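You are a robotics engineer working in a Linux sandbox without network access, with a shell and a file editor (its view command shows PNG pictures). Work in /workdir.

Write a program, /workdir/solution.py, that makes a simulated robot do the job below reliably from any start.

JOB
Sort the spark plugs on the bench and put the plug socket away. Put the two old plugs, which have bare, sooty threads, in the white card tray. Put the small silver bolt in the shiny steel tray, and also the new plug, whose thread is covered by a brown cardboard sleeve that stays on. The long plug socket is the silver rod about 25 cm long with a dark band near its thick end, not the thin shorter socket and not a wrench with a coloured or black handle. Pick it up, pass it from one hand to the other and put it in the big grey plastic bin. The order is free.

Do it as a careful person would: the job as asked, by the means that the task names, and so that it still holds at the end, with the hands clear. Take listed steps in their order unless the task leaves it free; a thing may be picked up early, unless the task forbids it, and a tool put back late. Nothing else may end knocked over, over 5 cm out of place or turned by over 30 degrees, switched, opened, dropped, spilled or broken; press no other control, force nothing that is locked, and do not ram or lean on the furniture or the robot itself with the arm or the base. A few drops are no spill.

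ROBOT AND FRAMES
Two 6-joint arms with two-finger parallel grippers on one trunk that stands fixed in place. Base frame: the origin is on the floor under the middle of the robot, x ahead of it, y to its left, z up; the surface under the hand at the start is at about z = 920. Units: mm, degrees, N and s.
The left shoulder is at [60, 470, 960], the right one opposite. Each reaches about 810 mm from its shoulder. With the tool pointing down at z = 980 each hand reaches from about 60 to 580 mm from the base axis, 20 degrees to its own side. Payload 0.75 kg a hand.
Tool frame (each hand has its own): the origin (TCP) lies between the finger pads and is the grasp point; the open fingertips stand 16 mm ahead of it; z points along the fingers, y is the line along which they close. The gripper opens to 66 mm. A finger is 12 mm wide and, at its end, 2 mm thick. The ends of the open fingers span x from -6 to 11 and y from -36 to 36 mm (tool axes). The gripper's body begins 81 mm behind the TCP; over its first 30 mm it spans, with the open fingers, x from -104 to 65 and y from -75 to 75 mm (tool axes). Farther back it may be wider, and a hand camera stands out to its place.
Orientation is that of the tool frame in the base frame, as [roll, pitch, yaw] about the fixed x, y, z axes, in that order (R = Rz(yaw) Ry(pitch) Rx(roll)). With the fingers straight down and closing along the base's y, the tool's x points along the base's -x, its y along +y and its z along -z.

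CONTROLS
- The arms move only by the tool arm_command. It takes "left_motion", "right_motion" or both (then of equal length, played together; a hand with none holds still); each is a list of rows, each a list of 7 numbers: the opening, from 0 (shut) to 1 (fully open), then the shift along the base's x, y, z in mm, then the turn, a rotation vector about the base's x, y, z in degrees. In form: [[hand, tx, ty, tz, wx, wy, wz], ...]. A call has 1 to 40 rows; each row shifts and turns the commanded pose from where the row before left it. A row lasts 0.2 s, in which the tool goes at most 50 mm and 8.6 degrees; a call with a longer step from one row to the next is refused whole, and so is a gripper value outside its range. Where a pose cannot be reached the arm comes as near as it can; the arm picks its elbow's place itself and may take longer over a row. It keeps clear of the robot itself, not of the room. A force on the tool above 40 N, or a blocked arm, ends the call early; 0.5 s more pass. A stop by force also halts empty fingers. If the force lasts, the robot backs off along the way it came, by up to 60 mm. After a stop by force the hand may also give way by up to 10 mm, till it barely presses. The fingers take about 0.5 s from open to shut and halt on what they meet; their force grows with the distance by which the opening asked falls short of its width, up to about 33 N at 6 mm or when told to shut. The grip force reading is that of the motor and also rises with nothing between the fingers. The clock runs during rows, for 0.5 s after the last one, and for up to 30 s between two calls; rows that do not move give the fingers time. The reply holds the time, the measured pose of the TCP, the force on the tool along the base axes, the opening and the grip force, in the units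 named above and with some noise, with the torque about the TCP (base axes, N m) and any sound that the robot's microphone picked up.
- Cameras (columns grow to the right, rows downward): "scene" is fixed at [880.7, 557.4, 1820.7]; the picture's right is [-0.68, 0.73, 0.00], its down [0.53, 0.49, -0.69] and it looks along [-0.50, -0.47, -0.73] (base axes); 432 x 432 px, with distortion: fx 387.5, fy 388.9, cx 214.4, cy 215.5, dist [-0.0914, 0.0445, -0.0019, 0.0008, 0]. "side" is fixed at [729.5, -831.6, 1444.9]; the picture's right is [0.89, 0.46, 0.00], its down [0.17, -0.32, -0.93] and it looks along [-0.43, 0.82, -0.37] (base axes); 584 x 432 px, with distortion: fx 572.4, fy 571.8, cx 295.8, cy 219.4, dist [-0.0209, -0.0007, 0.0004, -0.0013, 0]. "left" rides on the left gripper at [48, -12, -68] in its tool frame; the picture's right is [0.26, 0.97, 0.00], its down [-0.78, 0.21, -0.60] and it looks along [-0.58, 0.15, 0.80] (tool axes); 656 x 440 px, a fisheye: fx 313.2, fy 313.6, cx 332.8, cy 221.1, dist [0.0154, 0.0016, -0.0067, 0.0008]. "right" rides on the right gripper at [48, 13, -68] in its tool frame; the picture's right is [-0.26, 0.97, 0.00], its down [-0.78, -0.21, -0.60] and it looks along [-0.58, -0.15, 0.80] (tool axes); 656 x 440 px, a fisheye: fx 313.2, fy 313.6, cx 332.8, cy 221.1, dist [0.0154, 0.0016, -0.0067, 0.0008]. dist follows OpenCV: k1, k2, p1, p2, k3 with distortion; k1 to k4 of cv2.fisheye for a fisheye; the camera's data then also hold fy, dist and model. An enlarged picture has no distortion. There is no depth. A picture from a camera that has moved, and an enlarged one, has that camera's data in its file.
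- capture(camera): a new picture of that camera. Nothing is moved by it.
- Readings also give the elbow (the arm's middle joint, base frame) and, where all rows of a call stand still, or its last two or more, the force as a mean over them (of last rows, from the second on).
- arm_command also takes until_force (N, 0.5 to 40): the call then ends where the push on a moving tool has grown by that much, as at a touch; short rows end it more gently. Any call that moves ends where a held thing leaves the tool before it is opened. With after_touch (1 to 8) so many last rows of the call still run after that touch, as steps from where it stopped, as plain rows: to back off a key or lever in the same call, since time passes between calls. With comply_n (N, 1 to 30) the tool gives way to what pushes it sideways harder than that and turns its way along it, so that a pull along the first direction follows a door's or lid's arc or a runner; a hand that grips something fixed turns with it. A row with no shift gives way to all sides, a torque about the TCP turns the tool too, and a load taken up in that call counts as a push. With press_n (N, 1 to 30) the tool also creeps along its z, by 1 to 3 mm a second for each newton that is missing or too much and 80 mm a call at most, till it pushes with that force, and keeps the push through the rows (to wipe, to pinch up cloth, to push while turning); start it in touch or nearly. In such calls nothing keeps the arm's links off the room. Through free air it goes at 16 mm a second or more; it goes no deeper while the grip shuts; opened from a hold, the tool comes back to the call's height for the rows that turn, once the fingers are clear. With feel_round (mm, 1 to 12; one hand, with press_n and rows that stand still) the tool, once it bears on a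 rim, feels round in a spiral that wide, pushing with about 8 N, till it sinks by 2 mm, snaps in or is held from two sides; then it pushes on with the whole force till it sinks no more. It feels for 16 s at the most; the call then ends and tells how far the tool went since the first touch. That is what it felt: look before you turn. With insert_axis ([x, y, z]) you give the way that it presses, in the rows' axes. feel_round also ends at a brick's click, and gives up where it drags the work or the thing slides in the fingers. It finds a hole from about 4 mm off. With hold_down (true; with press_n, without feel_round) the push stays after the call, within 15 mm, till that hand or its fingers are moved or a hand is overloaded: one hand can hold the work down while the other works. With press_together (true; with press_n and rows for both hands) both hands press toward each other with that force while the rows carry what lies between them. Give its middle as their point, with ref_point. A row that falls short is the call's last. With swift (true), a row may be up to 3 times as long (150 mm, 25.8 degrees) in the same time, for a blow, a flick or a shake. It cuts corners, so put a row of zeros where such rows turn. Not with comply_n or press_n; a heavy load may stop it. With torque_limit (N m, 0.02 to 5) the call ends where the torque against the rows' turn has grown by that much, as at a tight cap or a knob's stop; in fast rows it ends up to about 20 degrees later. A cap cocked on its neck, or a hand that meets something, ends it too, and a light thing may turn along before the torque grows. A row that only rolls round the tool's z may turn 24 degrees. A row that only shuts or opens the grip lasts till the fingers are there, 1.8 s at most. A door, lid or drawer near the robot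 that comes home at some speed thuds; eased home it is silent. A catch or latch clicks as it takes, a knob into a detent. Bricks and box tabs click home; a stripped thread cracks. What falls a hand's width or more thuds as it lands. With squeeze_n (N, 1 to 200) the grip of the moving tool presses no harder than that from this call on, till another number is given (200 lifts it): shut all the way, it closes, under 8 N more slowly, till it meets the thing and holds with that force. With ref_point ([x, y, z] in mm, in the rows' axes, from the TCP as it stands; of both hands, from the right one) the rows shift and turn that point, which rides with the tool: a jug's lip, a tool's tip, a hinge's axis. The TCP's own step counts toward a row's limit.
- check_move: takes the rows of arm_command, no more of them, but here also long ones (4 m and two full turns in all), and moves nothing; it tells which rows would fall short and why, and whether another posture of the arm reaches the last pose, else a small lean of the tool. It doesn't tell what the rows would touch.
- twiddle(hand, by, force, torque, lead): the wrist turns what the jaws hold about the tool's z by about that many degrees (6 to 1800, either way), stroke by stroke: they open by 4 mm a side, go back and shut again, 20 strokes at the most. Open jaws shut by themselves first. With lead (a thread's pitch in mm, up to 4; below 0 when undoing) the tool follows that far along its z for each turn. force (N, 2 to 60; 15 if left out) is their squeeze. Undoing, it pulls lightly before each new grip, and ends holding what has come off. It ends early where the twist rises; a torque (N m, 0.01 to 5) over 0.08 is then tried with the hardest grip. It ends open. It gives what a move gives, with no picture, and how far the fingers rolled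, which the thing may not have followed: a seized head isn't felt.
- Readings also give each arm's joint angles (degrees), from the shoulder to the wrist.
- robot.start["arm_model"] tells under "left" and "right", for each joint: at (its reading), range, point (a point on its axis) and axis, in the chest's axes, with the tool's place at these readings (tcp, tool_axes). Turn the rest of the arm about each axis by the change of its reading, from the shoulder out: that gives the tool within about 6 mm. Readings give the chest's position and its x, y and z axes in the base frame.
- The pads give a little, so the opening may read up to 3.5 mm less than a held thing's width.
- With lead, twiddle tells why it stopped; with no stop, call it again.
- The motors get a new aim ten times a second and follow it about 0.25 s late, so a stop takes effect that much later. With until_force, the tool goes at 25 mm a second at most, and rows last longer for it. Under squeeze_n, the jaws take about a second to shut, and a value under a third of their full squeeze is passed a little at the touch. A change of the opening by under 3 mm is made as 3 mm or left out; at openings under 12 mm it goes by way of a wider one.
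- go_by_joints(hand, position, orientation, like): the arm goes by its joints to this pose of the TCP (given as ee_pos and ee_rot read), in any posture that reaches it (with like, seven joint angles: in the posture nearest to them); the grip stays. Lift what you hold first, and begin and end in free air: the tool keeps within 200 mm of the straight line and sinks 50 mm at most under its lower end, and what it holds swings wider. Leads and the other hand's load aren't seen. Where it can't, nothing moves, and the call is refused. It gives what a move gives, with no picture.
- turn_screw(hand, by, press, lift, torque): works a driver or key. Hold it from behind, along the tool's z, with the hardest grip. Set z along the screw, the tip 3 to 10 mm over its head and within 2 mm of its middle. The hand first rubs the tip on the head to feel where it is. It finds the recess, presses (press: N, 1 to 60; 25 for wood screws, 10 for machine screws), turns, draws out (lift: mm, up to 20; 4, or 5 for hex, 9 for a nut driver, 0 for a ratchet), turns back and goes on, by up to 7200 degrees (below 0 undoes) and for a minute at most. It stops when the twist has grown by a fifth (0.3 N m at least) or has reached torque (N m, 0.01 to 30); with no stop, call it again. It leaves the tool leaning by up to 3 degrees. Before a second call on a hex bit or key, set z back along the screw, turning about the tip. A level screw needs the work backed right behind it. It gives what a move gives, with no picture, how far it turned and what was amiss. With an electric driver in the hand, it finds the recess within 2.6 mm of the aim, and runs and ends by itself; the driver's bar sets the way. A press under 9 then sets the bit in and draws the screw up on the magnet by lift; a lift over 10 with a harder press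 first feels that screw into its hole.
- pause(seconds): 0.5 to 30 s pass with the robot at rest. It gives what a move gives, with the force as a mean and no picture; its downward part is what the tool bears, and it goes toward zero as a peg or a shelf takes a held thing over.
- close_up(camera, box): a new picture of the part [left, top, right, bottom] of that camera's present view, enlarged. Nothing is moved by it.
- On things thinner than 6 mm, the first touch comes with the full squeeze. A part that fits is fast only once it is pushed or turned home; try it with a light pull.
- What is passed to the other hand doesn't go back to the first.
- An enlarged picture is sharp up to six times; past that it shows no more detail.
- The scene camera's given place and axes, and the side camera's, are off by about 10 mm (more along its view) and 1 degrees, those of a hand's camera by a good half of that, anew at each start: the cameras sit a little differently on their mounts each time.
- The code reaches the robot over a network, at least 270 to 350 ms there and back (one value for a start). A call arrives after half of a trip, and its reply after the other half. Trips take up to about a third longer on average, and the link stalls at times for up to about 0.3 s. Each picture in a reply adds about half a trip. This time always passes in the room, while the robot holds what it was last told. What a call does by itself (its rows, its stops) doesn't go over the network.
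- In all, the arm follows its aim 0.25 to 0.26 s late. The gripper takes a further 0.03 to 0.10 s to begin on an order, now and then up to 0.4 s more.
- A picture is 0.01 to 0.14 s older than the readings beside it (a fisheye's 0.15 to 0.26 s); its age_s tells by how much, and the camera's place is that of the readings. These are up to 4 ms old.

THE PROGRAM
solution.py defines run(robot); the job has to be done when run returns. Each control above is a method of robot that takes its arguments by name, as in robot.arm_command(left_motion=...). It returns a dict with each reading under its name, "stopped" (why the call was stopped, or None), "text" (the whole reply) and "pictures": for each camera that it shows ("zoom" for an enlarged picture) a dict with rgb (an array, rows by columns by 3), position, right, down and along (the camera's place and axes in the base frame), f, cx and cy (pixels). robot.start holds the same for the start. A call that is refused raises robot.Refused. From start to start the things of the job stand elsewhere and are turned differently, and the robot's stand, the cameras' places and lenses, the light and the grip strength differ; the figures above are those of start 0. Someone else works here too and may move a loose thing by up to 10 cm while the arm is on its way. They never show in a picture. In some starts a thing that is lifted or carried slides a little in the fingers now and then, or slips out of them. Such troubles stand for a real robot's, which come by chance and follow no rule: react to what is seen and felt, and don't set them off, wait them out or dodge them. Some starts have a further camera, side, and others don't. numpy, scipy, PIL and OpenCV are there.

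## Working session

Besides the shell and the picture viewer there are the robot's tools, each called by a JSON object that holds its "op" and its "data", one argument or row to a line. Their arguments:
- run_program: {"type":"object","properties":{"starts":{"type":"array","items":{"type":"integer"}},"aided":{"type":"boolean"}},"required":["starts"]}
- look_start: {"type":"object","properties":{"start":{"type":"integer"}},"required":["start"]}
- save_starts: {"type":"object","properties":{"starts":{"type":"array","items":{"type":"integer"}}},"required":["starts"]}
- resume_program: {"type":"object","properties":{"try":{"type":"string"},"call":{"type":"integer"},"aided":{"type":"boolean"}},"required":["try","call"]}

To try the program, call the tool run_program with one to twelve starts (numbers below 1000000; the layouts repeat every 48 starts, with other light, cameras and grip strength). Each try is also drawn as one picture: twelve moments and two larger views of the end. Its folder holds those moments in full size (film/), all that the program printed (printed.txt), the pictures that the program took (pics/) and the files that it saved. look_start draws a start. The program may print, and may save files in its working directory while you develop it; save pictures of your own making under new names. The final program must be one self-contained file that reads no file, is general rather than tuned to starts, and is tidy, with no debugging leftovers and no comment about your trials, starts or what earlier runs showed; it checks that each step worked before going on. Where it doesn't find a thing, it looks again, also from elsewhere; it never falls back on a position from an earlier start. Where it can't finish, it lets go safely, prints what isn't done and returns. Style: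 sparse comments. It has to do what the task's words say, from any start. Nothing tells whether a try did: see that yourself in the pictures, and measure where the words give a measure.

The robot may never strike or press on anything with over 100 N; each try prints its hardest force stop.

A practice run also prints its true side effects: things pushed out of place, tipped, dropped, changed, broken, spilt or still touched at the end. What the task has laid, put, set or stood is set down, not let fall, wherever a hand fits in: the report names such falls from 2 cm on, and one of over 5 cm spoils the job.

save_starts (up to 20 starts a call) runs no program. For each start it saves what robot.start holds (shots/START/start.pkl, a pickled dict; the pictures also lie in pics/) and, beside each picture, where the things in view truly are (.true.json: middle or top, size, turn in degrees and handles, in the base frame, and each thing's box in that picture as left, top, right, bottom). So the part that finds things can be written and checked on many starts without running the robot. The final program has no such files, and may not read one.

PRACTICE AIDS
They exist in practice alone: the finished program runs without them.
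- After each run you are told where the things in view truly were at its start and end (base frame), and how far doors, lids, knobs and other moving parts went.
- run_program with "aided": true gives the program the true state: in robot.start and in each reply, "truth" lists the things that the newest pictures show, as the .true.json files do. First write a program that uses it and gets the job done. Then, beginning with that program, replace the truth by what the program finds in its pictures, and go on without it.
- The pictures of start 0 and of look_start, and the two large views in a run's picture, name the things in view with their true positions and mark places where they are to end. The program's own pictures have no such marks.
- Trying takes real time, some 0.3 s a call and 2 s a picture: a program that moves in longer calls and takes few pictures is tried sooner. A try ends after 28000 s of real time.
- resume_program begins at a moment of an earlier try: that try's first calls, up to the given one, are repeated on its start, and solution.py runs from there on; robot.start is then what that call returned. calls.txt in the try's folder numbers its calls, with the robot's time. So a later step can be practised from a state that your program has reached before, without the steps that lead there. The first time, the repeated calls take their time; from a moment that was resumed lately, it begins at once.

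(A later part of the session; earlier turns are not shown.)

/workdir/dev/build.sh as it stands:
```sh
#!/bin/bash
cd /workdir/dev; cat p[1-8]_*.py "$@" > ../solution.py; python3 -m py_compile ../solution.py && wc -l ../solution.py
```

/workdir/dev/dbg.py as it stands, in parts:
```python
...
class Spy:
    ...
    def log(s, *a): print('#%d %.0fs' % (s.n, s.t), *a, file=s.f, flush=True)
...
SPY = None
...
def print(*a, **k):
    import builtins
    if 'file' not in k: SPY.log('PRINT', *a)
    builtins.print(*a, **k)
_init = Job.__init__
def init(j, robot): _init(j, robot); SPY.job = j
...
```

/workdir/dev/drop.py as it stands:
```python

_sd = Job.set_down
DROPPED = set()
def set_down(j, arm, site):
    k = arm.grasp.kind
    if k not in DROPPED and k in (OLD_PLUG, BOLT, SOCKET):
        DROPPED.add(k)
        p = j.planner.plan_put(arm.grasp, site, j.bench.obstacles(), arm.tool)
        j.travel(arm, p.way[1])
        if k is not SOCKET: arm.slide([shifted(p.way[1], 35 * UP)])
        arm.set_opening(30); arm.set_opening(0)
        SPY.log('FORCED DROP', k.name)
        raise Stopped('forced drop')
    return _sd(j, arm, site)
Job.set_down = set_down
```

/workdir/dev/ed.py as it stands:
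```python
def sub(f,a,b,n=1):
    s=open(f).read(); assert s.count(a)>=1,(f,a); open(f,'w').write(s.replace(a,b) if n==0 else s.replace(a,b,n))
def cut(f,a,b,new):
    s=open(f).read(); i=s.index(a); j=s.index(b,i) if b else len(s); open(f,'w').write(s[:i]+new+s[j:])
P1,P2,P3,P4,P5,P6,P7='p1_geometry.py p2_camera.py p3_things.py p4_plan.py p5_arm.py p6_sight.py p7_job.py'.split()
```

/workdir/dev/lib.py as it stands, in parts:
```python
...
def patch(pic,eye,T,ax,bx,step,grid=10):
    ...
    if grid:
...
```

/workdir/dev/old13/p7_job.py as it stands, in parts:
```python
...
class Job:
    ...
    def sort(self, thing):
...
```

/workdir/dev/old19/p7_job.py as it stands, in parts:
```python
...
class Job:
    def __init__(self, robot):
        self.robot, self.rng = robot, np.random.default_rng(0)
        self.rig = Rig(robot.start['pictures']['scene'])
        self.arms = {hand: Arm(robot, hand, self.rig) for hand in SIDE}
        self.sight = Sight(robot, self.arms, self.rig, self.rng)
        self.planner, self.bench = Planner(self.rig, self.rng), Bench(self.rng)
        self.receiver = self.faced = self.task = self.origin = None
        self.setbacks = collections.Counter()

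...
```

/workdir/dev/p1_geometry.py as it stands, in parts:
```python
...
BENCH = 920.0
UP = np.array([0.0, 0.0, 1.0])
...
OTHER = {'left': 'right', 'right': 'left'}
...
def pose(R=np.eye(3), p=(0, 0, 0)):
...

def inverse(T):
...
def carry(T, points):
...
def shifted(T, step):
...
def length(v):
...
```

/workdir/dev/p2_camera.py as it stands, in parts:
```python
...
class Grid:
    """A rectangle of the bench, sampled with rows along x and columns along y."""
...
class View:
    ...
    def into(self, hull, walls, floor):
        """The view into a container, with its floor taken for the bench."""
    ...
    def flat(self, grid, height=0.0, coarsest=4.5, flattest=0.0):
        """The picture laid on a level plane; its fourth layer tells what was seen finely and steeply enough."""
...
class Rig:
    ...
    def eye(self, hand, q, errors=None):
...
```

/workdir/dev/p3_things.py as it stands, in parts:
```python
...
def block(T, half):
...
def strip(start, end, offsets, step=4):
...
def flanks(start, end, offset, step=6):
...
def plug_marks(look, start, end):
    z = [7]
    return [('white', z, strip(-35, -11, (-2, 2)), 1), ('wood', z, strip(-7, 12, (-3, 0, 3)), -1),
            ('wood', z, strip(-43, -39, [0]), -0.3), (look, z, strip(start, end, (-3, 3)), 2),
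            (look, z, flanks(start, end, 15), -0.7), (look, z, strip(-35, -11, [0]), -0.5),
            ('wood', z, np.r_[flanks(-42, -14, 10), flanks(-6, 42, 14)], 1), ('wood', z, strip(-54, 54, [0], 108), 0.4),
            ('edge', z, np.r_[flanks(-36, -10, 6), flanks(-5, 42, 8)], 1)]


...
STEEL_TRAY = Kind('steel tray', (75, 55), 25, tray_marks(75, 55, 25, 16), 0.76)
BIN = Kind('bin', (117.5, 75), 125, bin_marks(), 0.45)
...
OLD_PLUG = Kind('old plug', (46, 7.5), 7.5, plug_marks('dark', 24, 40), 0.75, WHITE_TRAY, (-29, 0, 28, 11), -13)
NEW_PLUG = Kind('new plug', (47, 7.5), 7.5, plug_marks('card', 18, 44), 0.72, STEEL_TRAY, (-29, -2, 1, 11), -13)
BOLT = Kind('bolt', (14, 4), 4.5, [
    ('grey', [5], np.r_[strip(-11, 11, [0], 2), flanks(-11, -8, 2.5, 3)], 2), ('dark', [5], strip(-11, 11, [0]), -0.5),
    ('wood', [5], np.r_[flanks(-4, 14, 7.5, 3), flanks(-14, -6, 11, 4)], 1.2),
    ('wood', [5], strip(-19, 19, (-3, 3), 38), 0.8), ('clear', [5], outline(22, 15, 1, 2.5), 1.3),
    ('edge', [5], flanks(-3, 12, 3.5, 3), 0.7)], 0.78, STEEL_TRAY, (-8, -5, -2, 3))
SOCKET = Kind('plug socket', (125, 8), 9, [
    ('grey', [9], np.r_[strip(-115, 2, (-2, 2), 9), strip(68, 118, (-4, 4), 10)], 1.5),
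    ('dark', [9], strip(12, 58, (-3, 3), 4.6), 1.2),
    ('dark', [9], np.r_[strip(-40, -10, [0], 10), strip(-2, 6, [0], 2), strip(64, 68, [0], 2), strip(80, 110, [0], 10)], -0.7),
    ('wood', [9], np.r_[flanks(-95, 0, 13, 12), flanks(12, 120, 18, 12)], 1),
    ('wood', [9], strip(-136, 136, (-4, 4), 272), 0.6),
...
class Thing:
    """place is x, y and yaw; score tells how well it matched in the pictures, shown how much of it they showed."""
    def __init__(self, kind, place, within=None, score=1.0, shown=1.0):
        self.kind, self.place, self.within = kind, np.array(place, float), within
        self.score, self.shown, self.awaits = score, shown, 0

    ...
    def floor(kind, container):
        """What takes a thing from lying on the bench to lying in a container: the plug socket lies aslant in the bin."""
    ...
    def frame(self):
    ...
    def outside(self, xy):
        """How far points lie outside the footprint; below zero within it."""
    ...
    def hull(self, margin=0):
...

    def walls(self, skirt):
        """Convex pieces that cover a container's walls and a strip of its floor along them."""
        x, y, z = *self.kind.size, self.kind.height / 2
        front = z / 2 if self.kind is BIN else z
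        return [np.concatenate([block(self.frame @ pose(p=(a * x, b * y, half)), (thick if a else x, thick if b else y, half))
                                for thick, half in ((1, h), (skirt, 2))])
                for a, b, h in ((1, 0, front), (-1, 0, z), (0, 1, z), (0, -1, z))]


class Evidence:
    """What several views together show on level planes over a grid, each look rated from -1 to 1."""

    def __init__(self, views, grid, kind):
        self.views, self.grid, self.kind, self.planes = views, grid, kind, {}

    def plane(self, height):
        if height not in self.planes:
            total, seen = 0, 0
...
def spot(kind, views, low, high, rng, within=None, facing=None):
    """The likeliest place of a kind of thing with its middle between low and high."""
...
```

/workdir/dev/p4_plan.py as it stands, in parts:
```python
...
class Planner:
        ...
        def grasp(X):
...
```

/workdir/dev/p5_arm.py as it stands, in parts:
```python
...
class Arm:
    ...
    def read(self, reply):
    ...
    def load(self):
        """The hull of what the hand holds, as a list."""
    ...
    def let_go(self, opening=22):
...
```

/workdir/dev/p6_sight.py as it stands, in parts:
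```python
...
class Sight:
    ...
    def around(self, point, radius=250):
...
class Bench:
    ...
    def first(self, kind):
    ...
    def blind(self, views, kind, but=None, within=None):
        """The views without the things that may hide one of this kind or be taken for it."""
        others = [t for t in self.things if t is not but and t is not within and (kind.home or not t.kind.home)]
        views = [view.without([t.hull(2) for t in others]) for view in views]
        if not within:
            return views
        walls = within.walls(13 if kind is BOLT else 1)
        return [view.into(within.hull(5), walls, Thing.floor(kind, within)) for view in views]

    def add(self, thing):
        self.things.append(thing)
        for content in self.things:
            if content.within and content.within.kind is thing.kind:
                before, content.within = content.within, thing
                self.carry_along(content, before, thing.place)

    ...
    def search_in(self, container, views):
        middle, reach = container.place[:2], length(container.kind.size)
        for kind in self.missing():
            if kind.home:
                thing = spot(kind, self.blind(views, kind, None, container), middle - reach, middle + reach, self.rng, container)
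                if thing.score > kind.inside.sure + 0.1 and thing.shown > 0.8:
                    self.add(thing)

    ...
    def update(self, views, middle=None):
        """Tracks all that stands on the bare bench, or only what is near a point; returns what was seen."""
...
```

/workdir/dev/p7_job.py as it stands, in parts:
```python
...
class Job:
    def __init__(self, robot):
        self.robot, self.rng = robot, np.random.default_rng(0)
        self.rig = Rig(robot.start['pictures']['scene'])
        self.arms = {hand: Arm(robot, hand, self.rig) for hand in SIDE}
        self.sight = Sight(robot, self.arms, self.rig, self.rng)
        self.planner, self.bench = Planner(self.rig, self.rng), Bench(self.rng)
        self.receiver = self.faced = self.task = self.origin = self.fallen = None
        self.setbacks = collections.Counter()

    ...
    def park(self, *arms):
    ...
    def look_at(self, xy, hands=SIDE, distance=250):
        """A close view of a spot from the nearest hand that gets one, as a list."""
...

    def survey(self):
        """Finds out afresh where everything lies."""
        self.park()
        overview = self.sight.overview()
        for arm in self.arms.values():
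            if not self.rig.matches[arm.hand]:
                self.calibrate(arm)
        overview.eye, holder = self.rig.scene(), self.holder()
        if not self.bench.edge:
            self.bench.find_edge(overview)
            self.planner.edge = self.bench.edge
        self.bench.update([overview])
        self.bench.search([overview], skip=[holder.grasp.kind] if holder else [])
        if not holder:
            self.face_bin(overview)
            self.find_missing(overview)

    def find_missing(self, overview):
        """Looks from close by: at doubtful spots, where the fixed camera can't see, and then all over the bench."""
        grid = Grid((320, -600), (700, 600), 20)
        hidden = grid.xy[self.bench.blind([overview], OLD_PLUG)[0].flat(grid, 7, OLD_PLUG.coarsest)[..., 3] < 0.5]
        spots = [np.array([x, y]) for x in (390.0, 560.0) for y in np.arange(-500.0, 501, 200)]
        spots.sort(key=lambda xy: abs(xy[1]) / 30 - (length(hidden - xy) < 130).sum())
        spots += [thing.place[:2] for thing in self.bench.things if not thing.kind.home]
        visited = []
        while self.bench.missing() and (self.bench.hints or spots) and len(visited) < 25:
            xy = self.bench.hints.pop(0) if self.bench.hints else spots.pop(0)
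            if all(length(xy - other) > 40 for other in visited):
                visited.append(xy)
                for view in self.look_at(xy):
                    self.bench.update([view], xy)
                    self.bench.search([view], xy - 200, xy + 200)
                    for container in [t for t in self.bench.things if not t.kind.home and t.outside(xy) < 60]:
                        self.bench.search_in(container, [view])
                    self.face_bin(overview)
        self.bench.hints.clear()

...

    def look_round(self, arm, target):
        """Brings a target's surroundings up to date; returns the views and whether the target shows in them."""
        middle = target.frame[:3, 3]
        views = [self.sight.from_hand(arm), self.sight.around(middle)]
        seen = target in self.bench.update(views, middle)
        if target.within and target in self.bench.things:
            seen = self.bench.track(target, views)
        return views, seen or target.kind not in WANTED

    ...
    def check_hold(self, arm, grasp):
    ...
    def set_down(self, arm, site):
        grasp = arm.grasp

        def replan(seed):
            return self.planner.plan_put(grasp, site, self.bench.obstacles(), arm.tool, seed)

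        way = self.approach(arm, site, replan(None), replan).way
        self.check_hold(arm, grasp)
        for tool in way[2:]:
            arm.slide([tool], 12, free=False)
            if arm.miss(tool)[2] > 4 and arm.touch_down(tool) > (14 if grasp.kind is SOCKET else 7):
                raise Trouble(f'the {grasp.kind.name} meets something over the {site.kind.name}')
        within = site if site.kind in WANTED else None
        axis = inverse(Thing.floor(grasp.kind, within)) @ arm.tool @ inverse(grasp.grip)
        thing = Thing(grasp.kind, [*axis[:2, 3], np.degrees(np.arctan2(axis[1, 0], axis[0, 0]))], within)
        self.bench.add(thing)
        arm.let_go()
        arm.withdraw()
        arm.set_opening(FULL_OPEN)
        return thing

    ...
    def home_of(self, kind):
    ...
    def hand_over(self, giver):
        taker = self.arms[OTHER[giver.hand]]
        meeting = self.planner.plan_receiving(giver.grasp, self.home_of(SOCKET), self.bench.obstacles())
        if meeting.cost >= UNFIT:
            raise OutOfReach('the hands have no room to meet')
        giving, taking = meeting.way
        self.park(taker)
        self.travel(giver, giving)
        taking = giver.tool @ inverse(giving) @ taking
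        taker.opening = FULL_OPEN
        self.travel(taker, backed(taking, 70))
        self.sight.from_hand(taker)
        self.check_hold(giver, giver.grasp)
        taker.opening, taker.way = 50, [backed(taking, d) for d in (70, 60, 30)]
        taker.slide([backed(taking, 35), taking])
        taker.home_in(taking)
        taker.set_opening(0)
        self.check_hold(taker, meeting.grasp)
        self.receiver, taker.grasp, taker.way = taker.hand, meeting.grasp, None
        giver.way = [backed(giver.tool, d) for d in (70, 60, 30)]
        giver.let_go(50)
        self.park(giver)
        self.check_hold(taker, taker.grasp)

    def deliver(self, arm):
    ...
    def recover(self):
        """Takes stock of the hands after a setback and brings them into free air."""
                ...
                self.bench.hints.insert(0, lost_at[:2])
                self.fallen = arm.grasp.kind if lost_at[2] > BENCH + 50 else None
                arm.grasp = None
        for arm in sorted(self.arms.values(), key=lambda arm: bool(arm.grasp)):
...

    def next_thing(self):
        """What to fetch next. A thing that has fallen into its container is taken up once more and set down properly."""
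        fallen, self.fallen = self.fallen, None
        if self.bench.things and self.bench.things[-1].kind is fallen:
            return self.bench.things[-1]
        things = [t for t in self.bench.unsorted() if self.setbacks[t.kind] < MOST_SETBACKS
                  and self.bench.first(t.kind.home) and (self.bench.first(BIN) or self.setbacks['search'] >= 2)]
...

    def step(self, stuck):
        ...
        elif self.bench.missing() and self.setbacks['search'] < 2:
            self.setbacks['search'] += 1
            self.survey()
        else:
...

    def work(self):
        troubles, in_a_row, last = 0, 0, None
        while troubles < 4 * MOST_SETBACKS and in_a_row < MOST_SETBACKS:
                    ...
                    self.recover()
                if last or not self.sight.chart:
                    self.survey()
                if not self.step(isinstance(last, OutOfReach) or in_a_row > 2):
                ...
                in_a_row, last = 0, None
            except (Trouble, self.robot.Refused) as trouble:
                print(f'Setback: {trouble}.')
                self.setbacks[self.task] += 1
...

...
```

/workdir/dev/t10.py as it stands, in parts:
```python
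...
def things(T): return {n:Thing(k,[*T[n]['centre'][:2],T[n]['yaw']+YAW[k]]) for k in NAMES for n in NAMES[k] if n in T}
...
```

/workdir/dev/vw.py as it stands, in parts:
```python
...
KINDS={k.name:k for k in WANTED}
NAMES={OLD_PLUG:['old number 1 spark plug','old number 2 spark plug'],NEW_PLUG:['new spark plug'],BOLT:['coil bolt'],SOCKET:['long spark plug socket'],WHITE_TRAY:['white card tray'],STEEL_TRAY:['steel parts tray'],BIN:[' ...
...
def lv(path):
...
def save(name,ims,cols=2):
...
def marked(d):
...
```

```bash
cd /workdir/dev; cat > e.py <<'EOF'
exec(open('ed.py').read())
sub(P7,"self.receiver = self.faced = self.task = self.origin = self.fallen = None\n        self.setbacks = collections.Counter()",
 "self.receiver = self.faced = self.task = self.origin = None\n        self.setbacks, self.fallen = collections.Counter(), set()")
sub(P7,'''    def survey(self):
''','''    def survey(self, thorough):
''')
sub(P7,"            self.find_missing(overview)\n","            self.find_missing(overview, thorough)\n")
cut(P7,'    def find_missing(self, overview):','        visited = []','''    def find_missing(self, overview, thorough):
        """Looks from close by: at doubtful spots and into the containers; if thorough, also all over the bench."""
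        spots = []
        if thorough:
            grid = Grid((320, -600), (700, 600), 20)
            hidden = grid.xy[self.bench.blind([overview], OLD_PLUG)[0].flat(grid, 7, OLD_PLUG.coarsest)[..., 3] < 0.5]
            spots = [np.array([x, y]) for x in (390.0, 560.0) for y in np.arange(-500.0, 501, 200)]
            spots.sort(key=lambda xy: abs(xy[1]) / 30 - (length(hidden - xy) < 130).sum())
        spots += [thing.place[:2] for thing in self.bench.things if not thing.kind.home]
''')
sub(P7,'''                self.fallen = arm.grasp.kind if lost_at[2] > BENCH + 50 else None
''','''                if lost_at[2] > BENCH + 50:
                    self.fallen.add(arm.grasp.kind)
''')
sub(P7,'''        fallen, self.fallen = self.fallen, None
        if self.bench.things and self.bench.things[-1].kind is fallen:
            return self.bench.things[-1]
''','''        for thing in self.bench.things:
            if thing.within and thing.kind in self.fallen and not thing.handled:
                thing.handled = True
                return thing
''')
sub(P7,'''        self.bench.add(thing)
        arm.let_go()''','''        thing.handled = True
        self.bench.add(thing)
        arm.let_go()''')
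sub(P3,"self.score, self.shown, self.awaits = score, shown, 0","self.score, self.shown, self.awaits, self.handled = score, shown, 0, False")
sub(P7,'''            self.setbacks['search'] += 1
            self.survey()''','''            self.setbacks['search'] += 1
            self.survey(True)''')
sub(P7,'''                if last or not self.sight.chart:
                    self.survey()''','''                if last or not surveyed:
                    self.survey(not surveyed)
                    surveyed = True''')
sub(P7,"troubles, in_a_row, last = 0, 0, None","troubles, in_a_row, last, surveyed = 0, 0, None, False")
sub(P7,'''            except (Trouble, self.robot.Refused) as trouble:
                print(f'Setback: {trouble}.')''','''            except Exception as trouble:
                print(f'Setback: {trouble}.')''')
sub(P7,'''        taker = self.arms[OTHER[giver.hand]]
''','''        taker = self.arms[OTHER[giver.hand]]
        self.glance_at(self.home_of(SOCKET))
''')
sub(P7,'''        self.park(giver)
        self.check_hold(taker, taker.grasp)''','''        self.park(giver)
        self.check_hold(taker, taker.grasp)
        self.glance_at(self.home_of(SOCKET))''')
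sub(P7,'''    def look_round(self, arm, target):''','''    def glance_at(self, thing):
        middle = thing.frame[:3, 3]
        self.bench.update([self.sight.around(middle)], middle)

    def look_round(self, arm, target):''')
sub('dbg.py',"    if 'file' not in k: SPY.log('PRINT', *a)","    if 'file' not in k: SPY.log('PRINT', *a)\n    import sys\n    if sys.exc_info()[0] and not issubclass(sys.exc_info()[0], Trouble): SPY.log('EXC', traceback.format_exc()[-600:])")
EOF
python3 e.py; ./build.sh dbg.py drop.py
```

```text
1949 ../solution.py
```

{"op": "run_program", "data": {
  "starts": [69,57],
  "aided": true
}}

```text
start 69: the program ran to its end; ended at 807 s after 347 calls; force stops 0; side effects: coil bolt was dropped, not set down; plug socket was dropped, not set down; coil bolt was let fall 6 cm into its place; long spark plug socket was let fall 10 cm into its place; picture: runs/026_start69/film.png
truly, at the start (base frame, mm): old number 1 spark plug middle [365.0, 51.0, 927.0], turned -90.0 degrees; white card tray middle [533.0, 61.0, 935.0], turned 33.0 degrees; old number 2 spark plug middle [385.0, -19.0, 927.0], turned -90.0 degrees; coil bolt middle [415.0, 134.0, 925.0], turned -90.0 degrees; steel parts tray middle [548.0, 371.0, 932.0], turned -73.0 degrees; new spark plug middle [365.0, 202.0, 927.0], turned -87.0 degrees; long spark plug socket middle [429.0, 375.0, 929.0], turned 0.0 degrees; parts bin middle [400.0, -234.0, 982.0], turned -87.0 degrees; cardboard plug sleeve middle [397.0, 201.0, 929.0], turned -87.0 degrees; end flap middle [621.0, -458.0, 947.0], turned to 100.0 degrees (shut 0.0, open 170.0); number 2 plug box middle [610.0, -520.0, 932.0], turned 80.0 degrees; cardboard plug sleeve middle [573.0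, -280.0, 927.0], turned -80.0 degrees; cardboard plug sleeve middle [614.0, -354.0, 927.0], turned -150.0 degrees; end flap middle [669.0, -453.0, 953.0], turned to 130.0 degrees (shut 0.0, open 170.0)
truly, at the end (base frame, mm): old number 1 spark plug middle [528.0, 60.0, 931.0], turned -68.0 degrees; white card tray middle [535.0, 62.0, 935.0], turned 32.0 degrees; old number 2 spark plug middle [553.0, 35.0, 931.0], turned -51.0 degrees; coil bolt middle [563.0, 374.0, 929.0], turned 37.0 degrees; steel parts tray middle [555.0, 371.0, 932.0], turned -74.0 degrees; new spark plug middle [539.0, 362.0, 931.0], turned -158.0 degrees; long spark plug socket middle [349.0, -243.0, 975.0], turned -88.0 degrees; parts bin middle [400.0, -234.0, 982.0], turned -87.0 degrees; cardboard plug sleeve middle [548.0, 332.0, 933.0], turned -158.0 degrees; end flap middle [621.0, -458.0, 947.0], turned to 100.0 degrees (shut 0.0, open 170.0)
truly, parts that move: end flap turns from 0 (shut) to 170 (open) degrees: 100 at the start, 100 to 100 on the way, 100 at the end; end flap turns from 0 (shut) to 170 (open) degrees: 130 at the start, 130 to 130 on the way, 130 at the end; end flap turns from 0 (shut) to 170 (open) degrees: 100 at the start, 100 to 100 on the way, 100 at the end; blue ratchet reverse lever turns from -25 (shut) to 25 (open) degrees: 25 at the start, 25 to 25 on the way, 25 at the end; end flap turns from 0 (shut) to 170 (open) degrees: 0 at the start, 0 to 0 on the way, 0 at the end
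Setback: forced drop.
Setback: forced drop.
Setback: the old plug isn't in the left hand.
Setback: forced drop.
Not done: the plug socket isn't known to be in the bin.

start 57: the program ran to its end; ended at 802 s after 342 calls; force stops 0; side effects: plug socket was dropped, not set down; coil bolt was let fall 5 cm into its place; long spark plug socket was let fall 11 cm into its place; picture: runs/026_start57/film.png
truly, at the start (base frame, mm): old number 1 spark plug middle [365.0, 151.0, 927.0], turned -90.0 degrees; white card tray middle [544.0, 169.0, 935.0], turned 145.0 degrees; old number 2 spark plug middle [385.0, 81.0, 927.0], turned -90.0 degrees; coil bolt middle [415.0, 234.0, 925.0], turned -90.0 degrees; steel parts tray middle [540.0, 370.0, 932.0], turned -90.0 degrees; new spark plug middle [365.0, 302.0, 927.0], turned -87.0 degrees; long spark plug socket middle [429.0, 475.0, 929.0], turned 0.0 degrees; parts bin middle [405.0, -138.0, 982.0], turned 70.0 degrees; cardboard plug sleeve middle [397.0, 301.0, 929.0], turned -87.0 degrees; number 2 plug box middle [610.0, -420.0, 932.0], turned 80.0 degrees; end flap middle [621.0, -358.0, 947.0], turned to 100.0 degrees (shut 0.0, open 170.0); end flap middle [669.0, -353.0, 953.0], turned to 130.0 degrees (shut 0.0, open 170.0); cardboard plug sleeve middle [614.0, -254.0, 927.0], turned -150.0 degrees; blue rag middle [645.0, -635.0, 926.0], its own corners [[573.0, -777.0, 923.0], [578.0, -776.0, 929.0], [580.0, -495.0, 929.0], [576.0, -496.0, 923.0]], 53% lying open
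truly, at the end (base frame, mm): old number 1 spark plug middle [531.0, 153.0, 931.0], turned -121.0 degrees; white card tray middle [542.0, 164.0, 935.0], turned 146.0 degrees; old number 2 spark plug middle [548.0, 179.0, 931.0], turned -125.0 degrees; coil bolt middle [548.0, 367.0, 929.0], turned 44.0 degrees; steel parts tray middle [541.0, 366.0, 932.0], turned -90.0 degrees; new spark plug middle [521.0, 368.0, 931.0], turned -176.0 degrees; long spark plug socket middle [465.0, -102.0, 975.0], turned 86.0 degrees; parts bin middle [405.0, -138.0, 982.0], turned 70.0 degrees; cardboard plug sleeve middle [521.0, 337.0, 933.0], turned -176.0 degrees
truly, parts that move: end flap turns from 0 (shut) to 170 (open) degrees: 100 at the start, 100 to 100 on the way, 100 at the end; end flap turns from 0 (shut) to 170 (open) degrees: 130 at the start, 130 to 130 on the way, 130 at the end; blue ratchet reverse lever turns from -25 (shut) to 25 (open) degrees: 25 at the start, 25 to 25 on the way, 25 at the end; end flap turns from 0 (shut) to 170 (open) degrees: 0 at the start, 0 to 0 on the way, 0 at the end; vice jaw slides from 0 (shut) to 80 (open) mm: 0 at the start, 0 to 0 on the way, 0 at the end
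Setback: forced drop.
Setback: forced drop.
Setback: forced drop.
Not done: the plug socket isn't known to be in the bin.
```

```bash
cd /workdir/dev; for r in 026_start69 026_start57; do echo $r; grep -v 'from_hand\|face_bin\|heights\|search bin\|grip\|touch' /workdir/runs/$r/log.txt | grep -A7 'FORCED DROP [bp]' | cut -c1-150; done
```

```text
026_start69
#66 133s FORCED DROP bolt
#66 133s PRINT Setback: forced drop.
#81 153s look_at [557. 377.] 1 
#81 153s search_in ['new plug[528. 366. -71.] err[-2.  3.] 1.00'] 
#84 162s look_at [ 399. -232.] 1 (1.1s)
#84 162s search_in [] 
#87 172s look_at [531.  64.] 1 (1.3s)
#87 172s search_in [] 
--
#181 380s FORCED DROP plug socket
#181 380s PRINT Setback: forced drop.
#196 406s look_at [ 348. -235.] 1 (1.1s)
#196 406s search_in [] 
#198 412s look_at [ 397. -232.] 1 
#198 412s search_in [] 
#202 426s look_at [534.  59.] 1 (1.4s)
#202 426s search_in ['old plug[551.  48.  18.] err[-5. 16.] 0.73'] 
026_start57
#66 130s FORCED DROP bolt
#66 130s PRINT Setback: forced drop.
#80 150s look_at [552. 368.] 1 
#80 150s search_in ['new plug[521. 367. -87.] err[-1. -4.] 1.00', 'bolt[551. 370. 150.] err[ 0. -1.] 0.89'] 
#83 156s locate bolt[554. 369. 147.] err[ 3. -2.] 0.93 shown 0.96 in moved 2 
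#84 160s approach left bolt cost 0.2 [ -5.  -4. 180.   1.   0. -13. 160.   2.   4.   0.] miss [-1.4  1.9 -1.6] (1.3s)
#87 165s   truth moved steel parts tray [542.0, 370.0, 932.0] [539.0, 365.0, 932.0] -90.0 tilt 0 hands [559.4, 368.7, 940.0] [243.4, -469.8, 1193.1]
#87 165s   truth moved new spark plug [522.0, 371.0, 931.0] [519.0, 367.0, 931.0] -176.0 tilt 93 hands [559.4, 368.7, 940.0] [243.4, -469.8, 1193.1]
--
#162 332s FORCED DROP plug socket
#162 332s PRINT Setback: forced drop.
#176 364s look_at [ 449. -156.] 1 (1.3s)
#176 364s search_in [] 
#178 371s look_at [ 404. -138.] 1 
#178 371s search_in [] 
#181 383s look_at [543. 169.] 1 (1.3s)
#181 383s search_in ['old plug[536. 151. -29.] err[ 4. -2.] 0.71'] 
```

```bash
cd /workdir/dev; grep -v 'from_hand\|face_bin\|heights\|search bin' /workdir/runs/026_start57/log.txt | awk '{n=substr($1,2)+0; if(n>=84 && n<=104) print}' | cut -c1-170; cat > si.py <<'EOF'
exec(open('vw.py').read().split("if __name__")[0])
ims=[]
for run,n,kind,cont in [('026_start69',81,BOLT,STEEL_TRAY),('026_start69',196,SOCKET,BIN),('026_start69',198,SOCKET,BIN),('026_start57',176,SOCKET,BIN),('026_start57',178,SOCKET,BIN),('023_start21',301,SOCKET,BIN)]:
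    d=lv(f'/workdir/runs/{run}/v{n:03d}_*.pkl');b=d['bench'];c=b.first(cont);m=c.place[:2];r=length(c.kind.size)
    views=b.blind([d['view']],kind,None,c);t=spot(kind,views,m-r,m+r,np.random.default_rng(0),c)
    print(run,n,t.place,t.score,t.shown,d['T'][NAMES[kind][0]]['centre'])
    d['view'].seen=views[0].seen;b.things=[t];ims.append(cv2.resize(marked(d),None,fx=.75,fy=.75))
save('/tmp/v.png',ims,3)
EOF
python3 si.py
```

```text
#84 160s approach left bolt cost 0.2 [ -5.  -4. 180.   1.   0. -13. 160.   2.   4.   0.] miss [-1.4  1.9 -1.6] (1.3s)
#86 163s touch_down 1.5 
#86 163s grip left 0 pad [558.6 366.6 923.9]
#87 165s   truth moved steel parts tray [542.0, 370.0, 932.0] [539.0, 365.0, 932.0] -90.0 tilt 0 hands [559.4, 368.7, 940.0] [243.4, -469.8, 1193.1]
#87 165s   truth moved new spark plug [522.0, 371.0, 931.0] [519.0, 367.0, 931.0] -176.0 tilt 93 hands [559.4, 368.7, 940.0] [243.4, -469.8, 1193.1]
#88 166s check_hold left w 10.4 held err[-3.  3.  4.] slope 90/80 
#91 169s locate steel tray[541. 363.  89.] err[ 2. -2.] 0.91 shown 0.70 moved 5 
#93 174s approach left steel tray cost 0.1 [ 1. -9. 52.  1.  0. -9.] miss [ 0.  -0.8 -0.8] (1.6s)
#93 174s check_hold left w 10.4 held err[-3.  3.  3.] slope 90/80 
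#95 177s grip left 22 pad [554.6 360.3 923.9]
#98 182s grip left 66 pad [ 551.3  362.7 1013. ]
#101 184s locate steel tray[541. 363.  91.] err[ 0. -3.] 0.90 shown 0.87 moved 0 
#101 184s locate bolt[549. 366. 139.] err[ 1. -1.] 0.80 shown 0.92 in moved 3 
#104 192s locate old plug[368. 149.  -4.] err[ 3. -2.] 0.86 shown 0.97 moved 2 
026_start69 81 [ 558.23  377.95 -120.55] 0.6777733489639299 0.92014676 [560.0, 375.0, 929.0]
026_start69 196 [ 338.93 -241.84  180.69] 0.7709340708737344 0.74885017 [349.0, -243.0, 975.0]
026_start69 198 [ 342.63 -241.98  182.15] 0.49895185159673 0.4678932 [349.0, -243.0, 975.0]
026_start57 176 [ 468.15 -112.33  -13.92] 0.4101314577057626 0.44642857 [465.0, -102.0, 975.0]
026_start57 178 [ 462.57 -100.86  164.89] 0.2999606205726426 0.38412306 [465.0, -102.0, 975.0]
023_start21 301 [ 347.45 -234.52  181.41] 0.789543444897274 0.7134529 [358.0, -233.0, 973.0]
```

View /tmp/v.png

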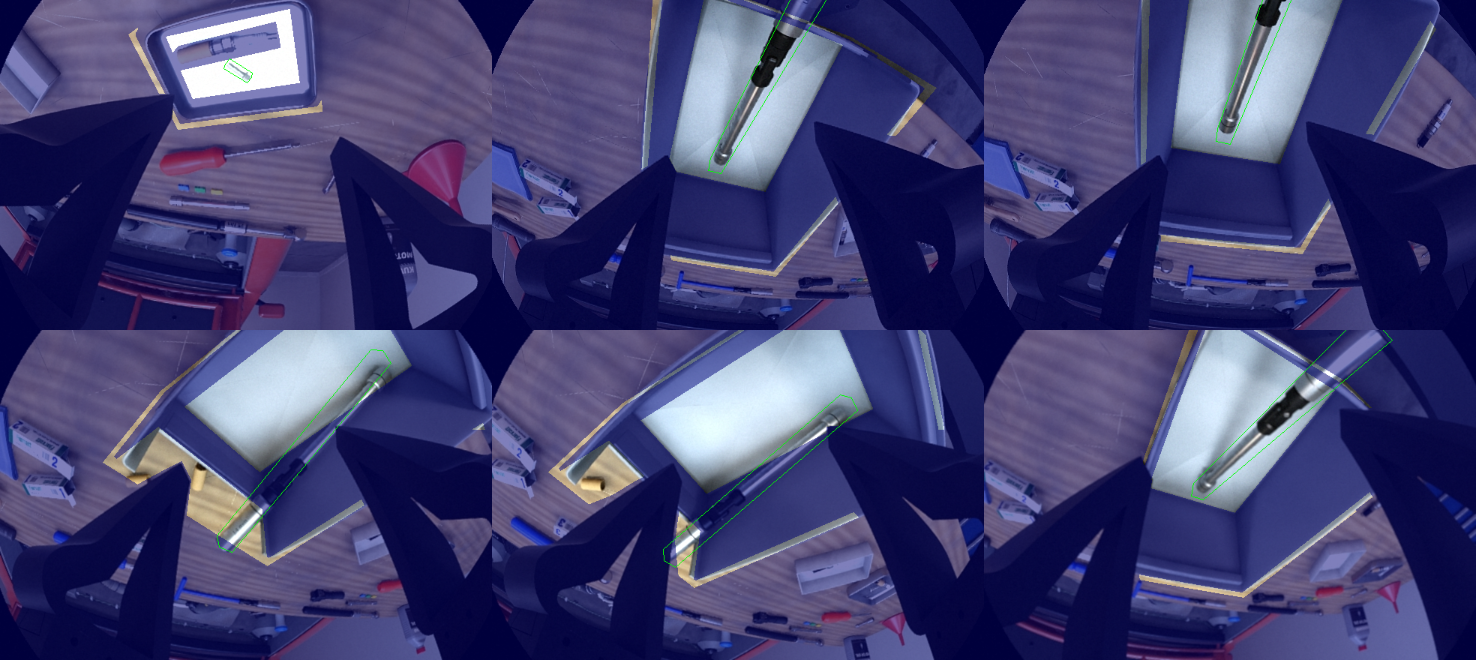

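```bash
cd /workdir/dev; cat > e.py <<'EOF'
exec(open('ed.py').read())
cut(P3,'    def walls(self, skirt):','class Evidence','''    def walls(self, eye, skirt):
        """Convex pieces over those of a container's walls that hide its inside from a camera, and over its floor's skirt."""
        x, y, z = *self.kind.size, self.kind.height / 2
        camera, pieces = carry(inverse(self.frame), [eye[:3, 3]])[0], []
        for a, b, half in ((1, 0, z / 2 if self.kind is BIN else z), (-1, 0, z), (0, 1, z), (0, -1, z)):
            hides = a * camera[0] > x or b * camera[1] > y
            pieces += [block(self.frame @ pose(p=(a * x, b * y, h)), (thick if a else x, thick if b else y, h))
                       for thick, h in [(1, half)] * int(hides) + [(skirt, 2)] * (skirt > 0)]
        return pieces


''')
cut(P6,'        walls = within.walls(13','    def add(self','''        hull, skirt = within.hull(45 if kind is SOCKET else 2), 13 if kind is BOLT else 0
        return [view.into(hull, within.walls(view.eye, skirt), Thing.floor(kind, within)) for view in views]

''')
sub(P7,'''                for view in self.look_at(xy):
''','''                near = [t for t in self.bench.things if not t.kind.home and t.outside(xy) < 60]
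                in_tray = any(t.kind is not BIN and t.outside(xy) < 0 for t in near)
                for view in self.look_at(xy, distance=185 if in_tray else 250):
''')
sub(P7,'''for container in [t for t in self.bench.things if not t.kind.home and t.outside(xy) < 60]:''','''for container in [t for t in near if t in self.bench.things]:''')
EOF
python3 e.py; export OMP_NUM_THREADS=1 OPENBLAS_NUM_THREADS=1; python3 si.py; python3 bt2.py old; cat > ci.py <<'EOF'
# search_in for every kind in every container on logged views: true and false finds
exec(open('vw.py').read().split("if __name__")[0])
res=collections.defaultdict(list)
for f in sorted(glob.glob('/workdir/runs/02[0-6]_start*/v*_[lr]*.pkl'))[int(sys.argv[1])::2]:
    d=pickle.load(open(f,'rb'))
    if any(a[2] for a in d['arms'].values()): continue
    e=d['eye'];aim=e[:2,3]+e[:2,2]*(e[2,3]-BENCH)/-e[2,2]
    cs=[n for n,p,w in d['things'] if n in('bin','white tray','steel tray') and length(p[:2]-aim)<130]
    if not cs: continue
    d=lv(f);b=d['bench'];allt=list(b.things)
    for cn in cs:
        c=b.first(KINDS[cn]);m=c.place[:2];r=length(c.kind.size)
        for kind in (OLD_PLUG,NEW_PLUG,BOLT,SOCKET):
            b.things=[t for t in allt if t.kind is not kind]
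            t=spot(kind,b.blind([d['view']],kind,None,c),m-r,m+r,np.random.default_rng(0),c)
            tr=[np.array(d['T'][n]['centre']) for n in NAMES[kind] if n in d['T']]
            there=[x for x in tr if c.outside(x[:2])<0]
            ok=any(length(x[:2]-t.place[:2])<16 for x in there)
            res[kind.name,cn].append((ok,bool(there),t.score,t.shown,f))
        b.things=allt
pickle.dump(dict(res),open('/tmp/ci%s.pkl'%sys.argv[1],'wb'))
EOF
(python3 ci.py 0 &) ; time timeout 500 python3 ci.py 1; sleep 20; cat > ci2.py <<'EOF'
import pickle,numpy as np
a,b=[pickle.load(open('/tmp/ci%d.pkl'%i,'rb')) for i in (0,1)]
for k in a:
    r=a[k]+b.get(k,[]);h=[x for x in r if x[0] and x[3]>.7];w=sorted([x for x in r if not x[0] and x[3]>.7],key=lambda x:-x[2])
    print(k,'n',len(r),'there',sum(x[1] for x in r),'hits',len(h),np.percentile([x[2] for x in h],[0,10,50,90]).round(2) if h else '','false',['%.2f/%.2f%s'%(x[2],x[3],'T'*x[1]) for x in w[:4]])
EOF
python3 ci2.py
```

```text
026_start69 81 [ 558.23  377.95 -120.55] 0.6777733489639299 0.92014676 [560.0, 375.0, 929.0]
026_start69 196 [ 336.51 -241.95  180.66] 0.7890028995056907 0.8138528 [349.0, -243.0, 975.0]
026_start69 198 [ 342.63 -241.98  182.15] 0.49895185159673 0.4678932 [349.0, -243.0, 975.0]
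026_start57 176 [ 470.79 -108.96  -16.18] 0.7338095747702621 0.987013 [465.0, -102.0, 975.0]
026_start57 178 [ 464.7  -109.75   -8.05] 0.5677576542232755 0.974026 [465.0, -102.0, 975.0]
023_start21 301 [ 350.68 -234.56  181.87] 0.7864145281939787 0.83549786 [358.0, -233.0, 973.0]
old visible 92 hits 69 [0.45 0.63 0.71 0.79 0.84 0.9 ] wrong top [0.66 0.68 0.7  0.7  0.7  0.71 0.71 0.72 0.72 0.72 0.76 0.83]
('old plug', 'steel tray') n 58 there 0 hits 0  false ['0.79/0.94', '0.79/0.94', '0.74/0.94', '0.73/0.96']
('new plug', 'steel tray') n 58 there 52 hits 35 [0.58 0.64 0.73 0.84] false ['0.61/1.00T', '0.54/0.78']
('bolt', 'steel tray') n 58 there 35 hits 15 [0.67 0.72 0.81 0.93] false ['0.83/0.71T', '0.72/0.82', '0.68/0.75T', '0.64/0.75']
('plug socket', 'steel tray') n 58 there 0 hits 0  false []
('old plug', 'white tray') n 81 there 42 hits 15 [0.63 0.68 0.76 0.81] false ['0.76/0.93T', '0.74/1.00T', '0.74/0.91T', '0.68/0.87T']
('new plug', 'white tray') n 81 there 0 hits 0  false ['0.62/0.76']
('bolt', 'white tray') n 81 there 0 hits 0  false []
('plug socket', 'white tray') n 81 there 0 hits 0  false []
('old plug', 'bin') n 4 there 0 hits 0  false ['0.83/0.94', '0.83/1.00', '0.60/1.00', '0.51/1.00']
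('new plug', 'bin') n 4 there 0 hits 0  false []
('bolt', 'bin') n 4 there 0 hits 0  false ['0.63/1.00', '0.61/1.00', '0.57/0.93']
('plug socket', 'bin') n 4 there 3 hits 3 [0.57 0.61 0.79 0.79] false []
real	0m44.762s
user	0m42.085s
sys	0m1.706s
```

```bash
cd /workdir/dev; cat > ci3.py <<'EOF'
exec(open('vw.py').read().split("if __name__")[0])
a,b=[pickle.load(open('/tmp/ci%d.pkl'%i,'rb')) for i in (0,1)];ims=[]
for k in [('old plug','steel tray'),('old plug','white tray')]:
    for x in sorted([x for x in a[k]+b[k] if not x[0] and x[3]>.7],key=lambda x:-x[2])[:5]:
        d=lv(x[4]);bn=d['bench'];kind=KINDS[k[0]];c=bn.first(KINDS[k[1]]);m=c.place[:2];r=length(c.kind.size)
        bn.things=[t for t in bn.things if t.kind is not kind];views=bn.blind([d['view']],kind,None,c)
        t=spot(kind,views,m-r,m+r,np.random.default_rng(0),c)
        p=dict(d['view'].picture);p['rgb']=p['rgb'].copy();p['rgb'][views[0].seen==0]=p['rgb'][views[0].seen==0]//2+np.uint8([0,0,60])
        im=patch(p,d['view'].eye,shifted(c.frame,6*UP),(-80,80),(-60,60),0.55,0).copy()
        P=(carry(inverse(c.frame),carry(t.frame,[[-46,0,0],[46,0,0]]))[:,:2]+[80,60])/.55
        cv2.arrowedLine(im,*[tuple(map(int,u)) for u in P],(255,0,0),1);cv2.putText(im,'%.2f %s'%(x[2],x[4][14:31]),(2,12),0,.4,(0,255,0));ims.append(im)
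save('/tmp/v.png',ims,5)
EOF
python3 ci3.py
```

```text
(no output)
```

View /tmp/v.png

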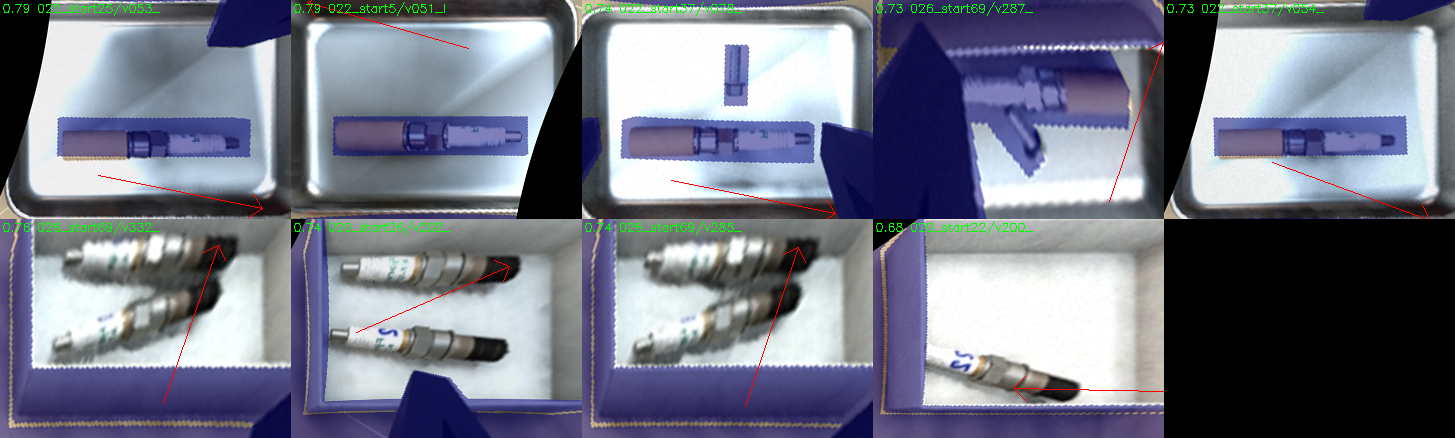

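```bash
cd /workdir/dev; cat > e.py <<'EOF'
exec(open('ed.py').read())
cut(P3,'    def walls(self, eye, skirt):','class Evidence','''    def walls(self, eye, kind):
        """Convex pieces over those of a container's walls that may hide this kind of thing, or be taken for it."""
        x, y, z = *self.kind.size, self.kind.height / 2
        camera, pieces = carry(inverse(self.frame), [eye[:3, 3]])[0], []
        for a, b, half in ((1, 0, z / 2 if self.kind is BIN else z), (-1, 0, z), (0, 1, z), (0, -1, z)):
            if kind is not SOCKET or a * camera[0] > x or b * camera[1] > y:
                pieces.append(np.concatenate([
                    block(self.frame @ pose(p=(a * x, b * y, h)), (thick if a else x, thick if b else y, h))
                    for thick, h in ((1, half), (13 if kind is BOLT else 1, 2))]))
        return pieces


''')
cut(P6,'        hull, skirt = within.hull','    def add(self','''        hull = within.hull(45 if kind is SOCKET else 2)
        return [view.into(hull, within.walls(view.eye, kind), Thing.floor(kind, within)) for view in views]

''')
sub(P3,'''            (look, z, flanks(start, end, 15), -0.7), (look, z, strip(-35, -11, [0]), -0.5),
            ('edge', z, np.r_[flanks(-36, -10, 6), flanks(-5, 42, 8)], 1.5)]''','''            (look, z, flanks(start, end, 15), -0.7), (look, z, strip(-35, -11, [0]), -0.5),
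            ('busy', z, strip(-10, 18, (-6, 0, 6)), 1.2), ('busy', z, strip(-44, -14, (-3, 3)), 0.5),
            ('edge', z, np.r_[flanks(-36, -10, 6), flanks(-5, 42, 8)], 2)]''')
EOF
python3 e.py; export OMP_NUM_THREADS=1 OPENBLAS_NUM_THREADS=1; (python3 ci.py 0 &) ; timeout 500 python3 ci.py 1; sleep 10; python3 ci2.py; python3 ci3.py
```

```text
('old plug', 'steel tray') n 58 there 0 hits 0  false ['0.75/0.72', '0.70/0.71']
('new plug', 'steel tray') n 58 there 52 hits 39 [0.57 0.63 0.75 0.84] false []
('bolt', 'steel tray') n 58 there 35 hits 15 [0.67 0.72 0.81 0.93] false ['0.83/0.71T', '0.72/0.82', '0.68/0.75T', '0.64/0.75']
('plug socket', 'steel tray') n 58 there 0 hits 0  false []
('old plug', 'white tray') n 81 there 42 hits 17 [0.51 0.7  0.78 0.81] false ['0.67/0.80T']
('new plug', 'white tray') n 81 there 0 hits 0  false []
('bolt', 'white tray') n 81 there 0 hits 0  false []
('plug socket', 'white tray') n 81 there 0 hits 0  false []
('old plug', 'bin') n 4 there 0 hits 0  false ['0.85/0.93', '0.73/1.00']
('new plug', 'bin') n 4 there 0 hits 0  false []
('bolt', 'bin') n 4 there 0 hits 0  false ['0.63/1.00', '0.61/1.00', '0.57/0.93']
('plug socket', 'bin') n 4 there 3 hits 3 [0.57 0.61 0.79 0.79] false []
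```

View /tmp/v.png

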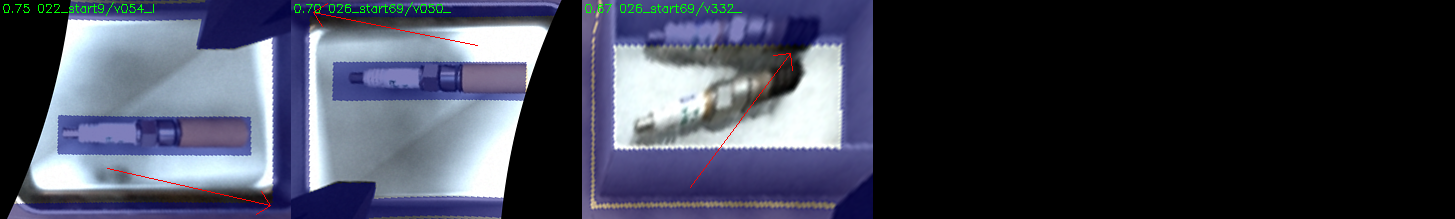

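```bash
cd /workdir/dev; sed -i 's/and thing.shown > 0.8:/and thing.shown > 0.75:/' p6_sight.py; grep -n 'shown > 0.75' p6_sight.py; ./build.sh dbg.py
```

```text
125:                if thing.score > kind.inside.sure + 0.1 and thing.shown > 0.75:
164:        elif found.shown > 0.75 and not thing.within:
1940 ../solution.py
```

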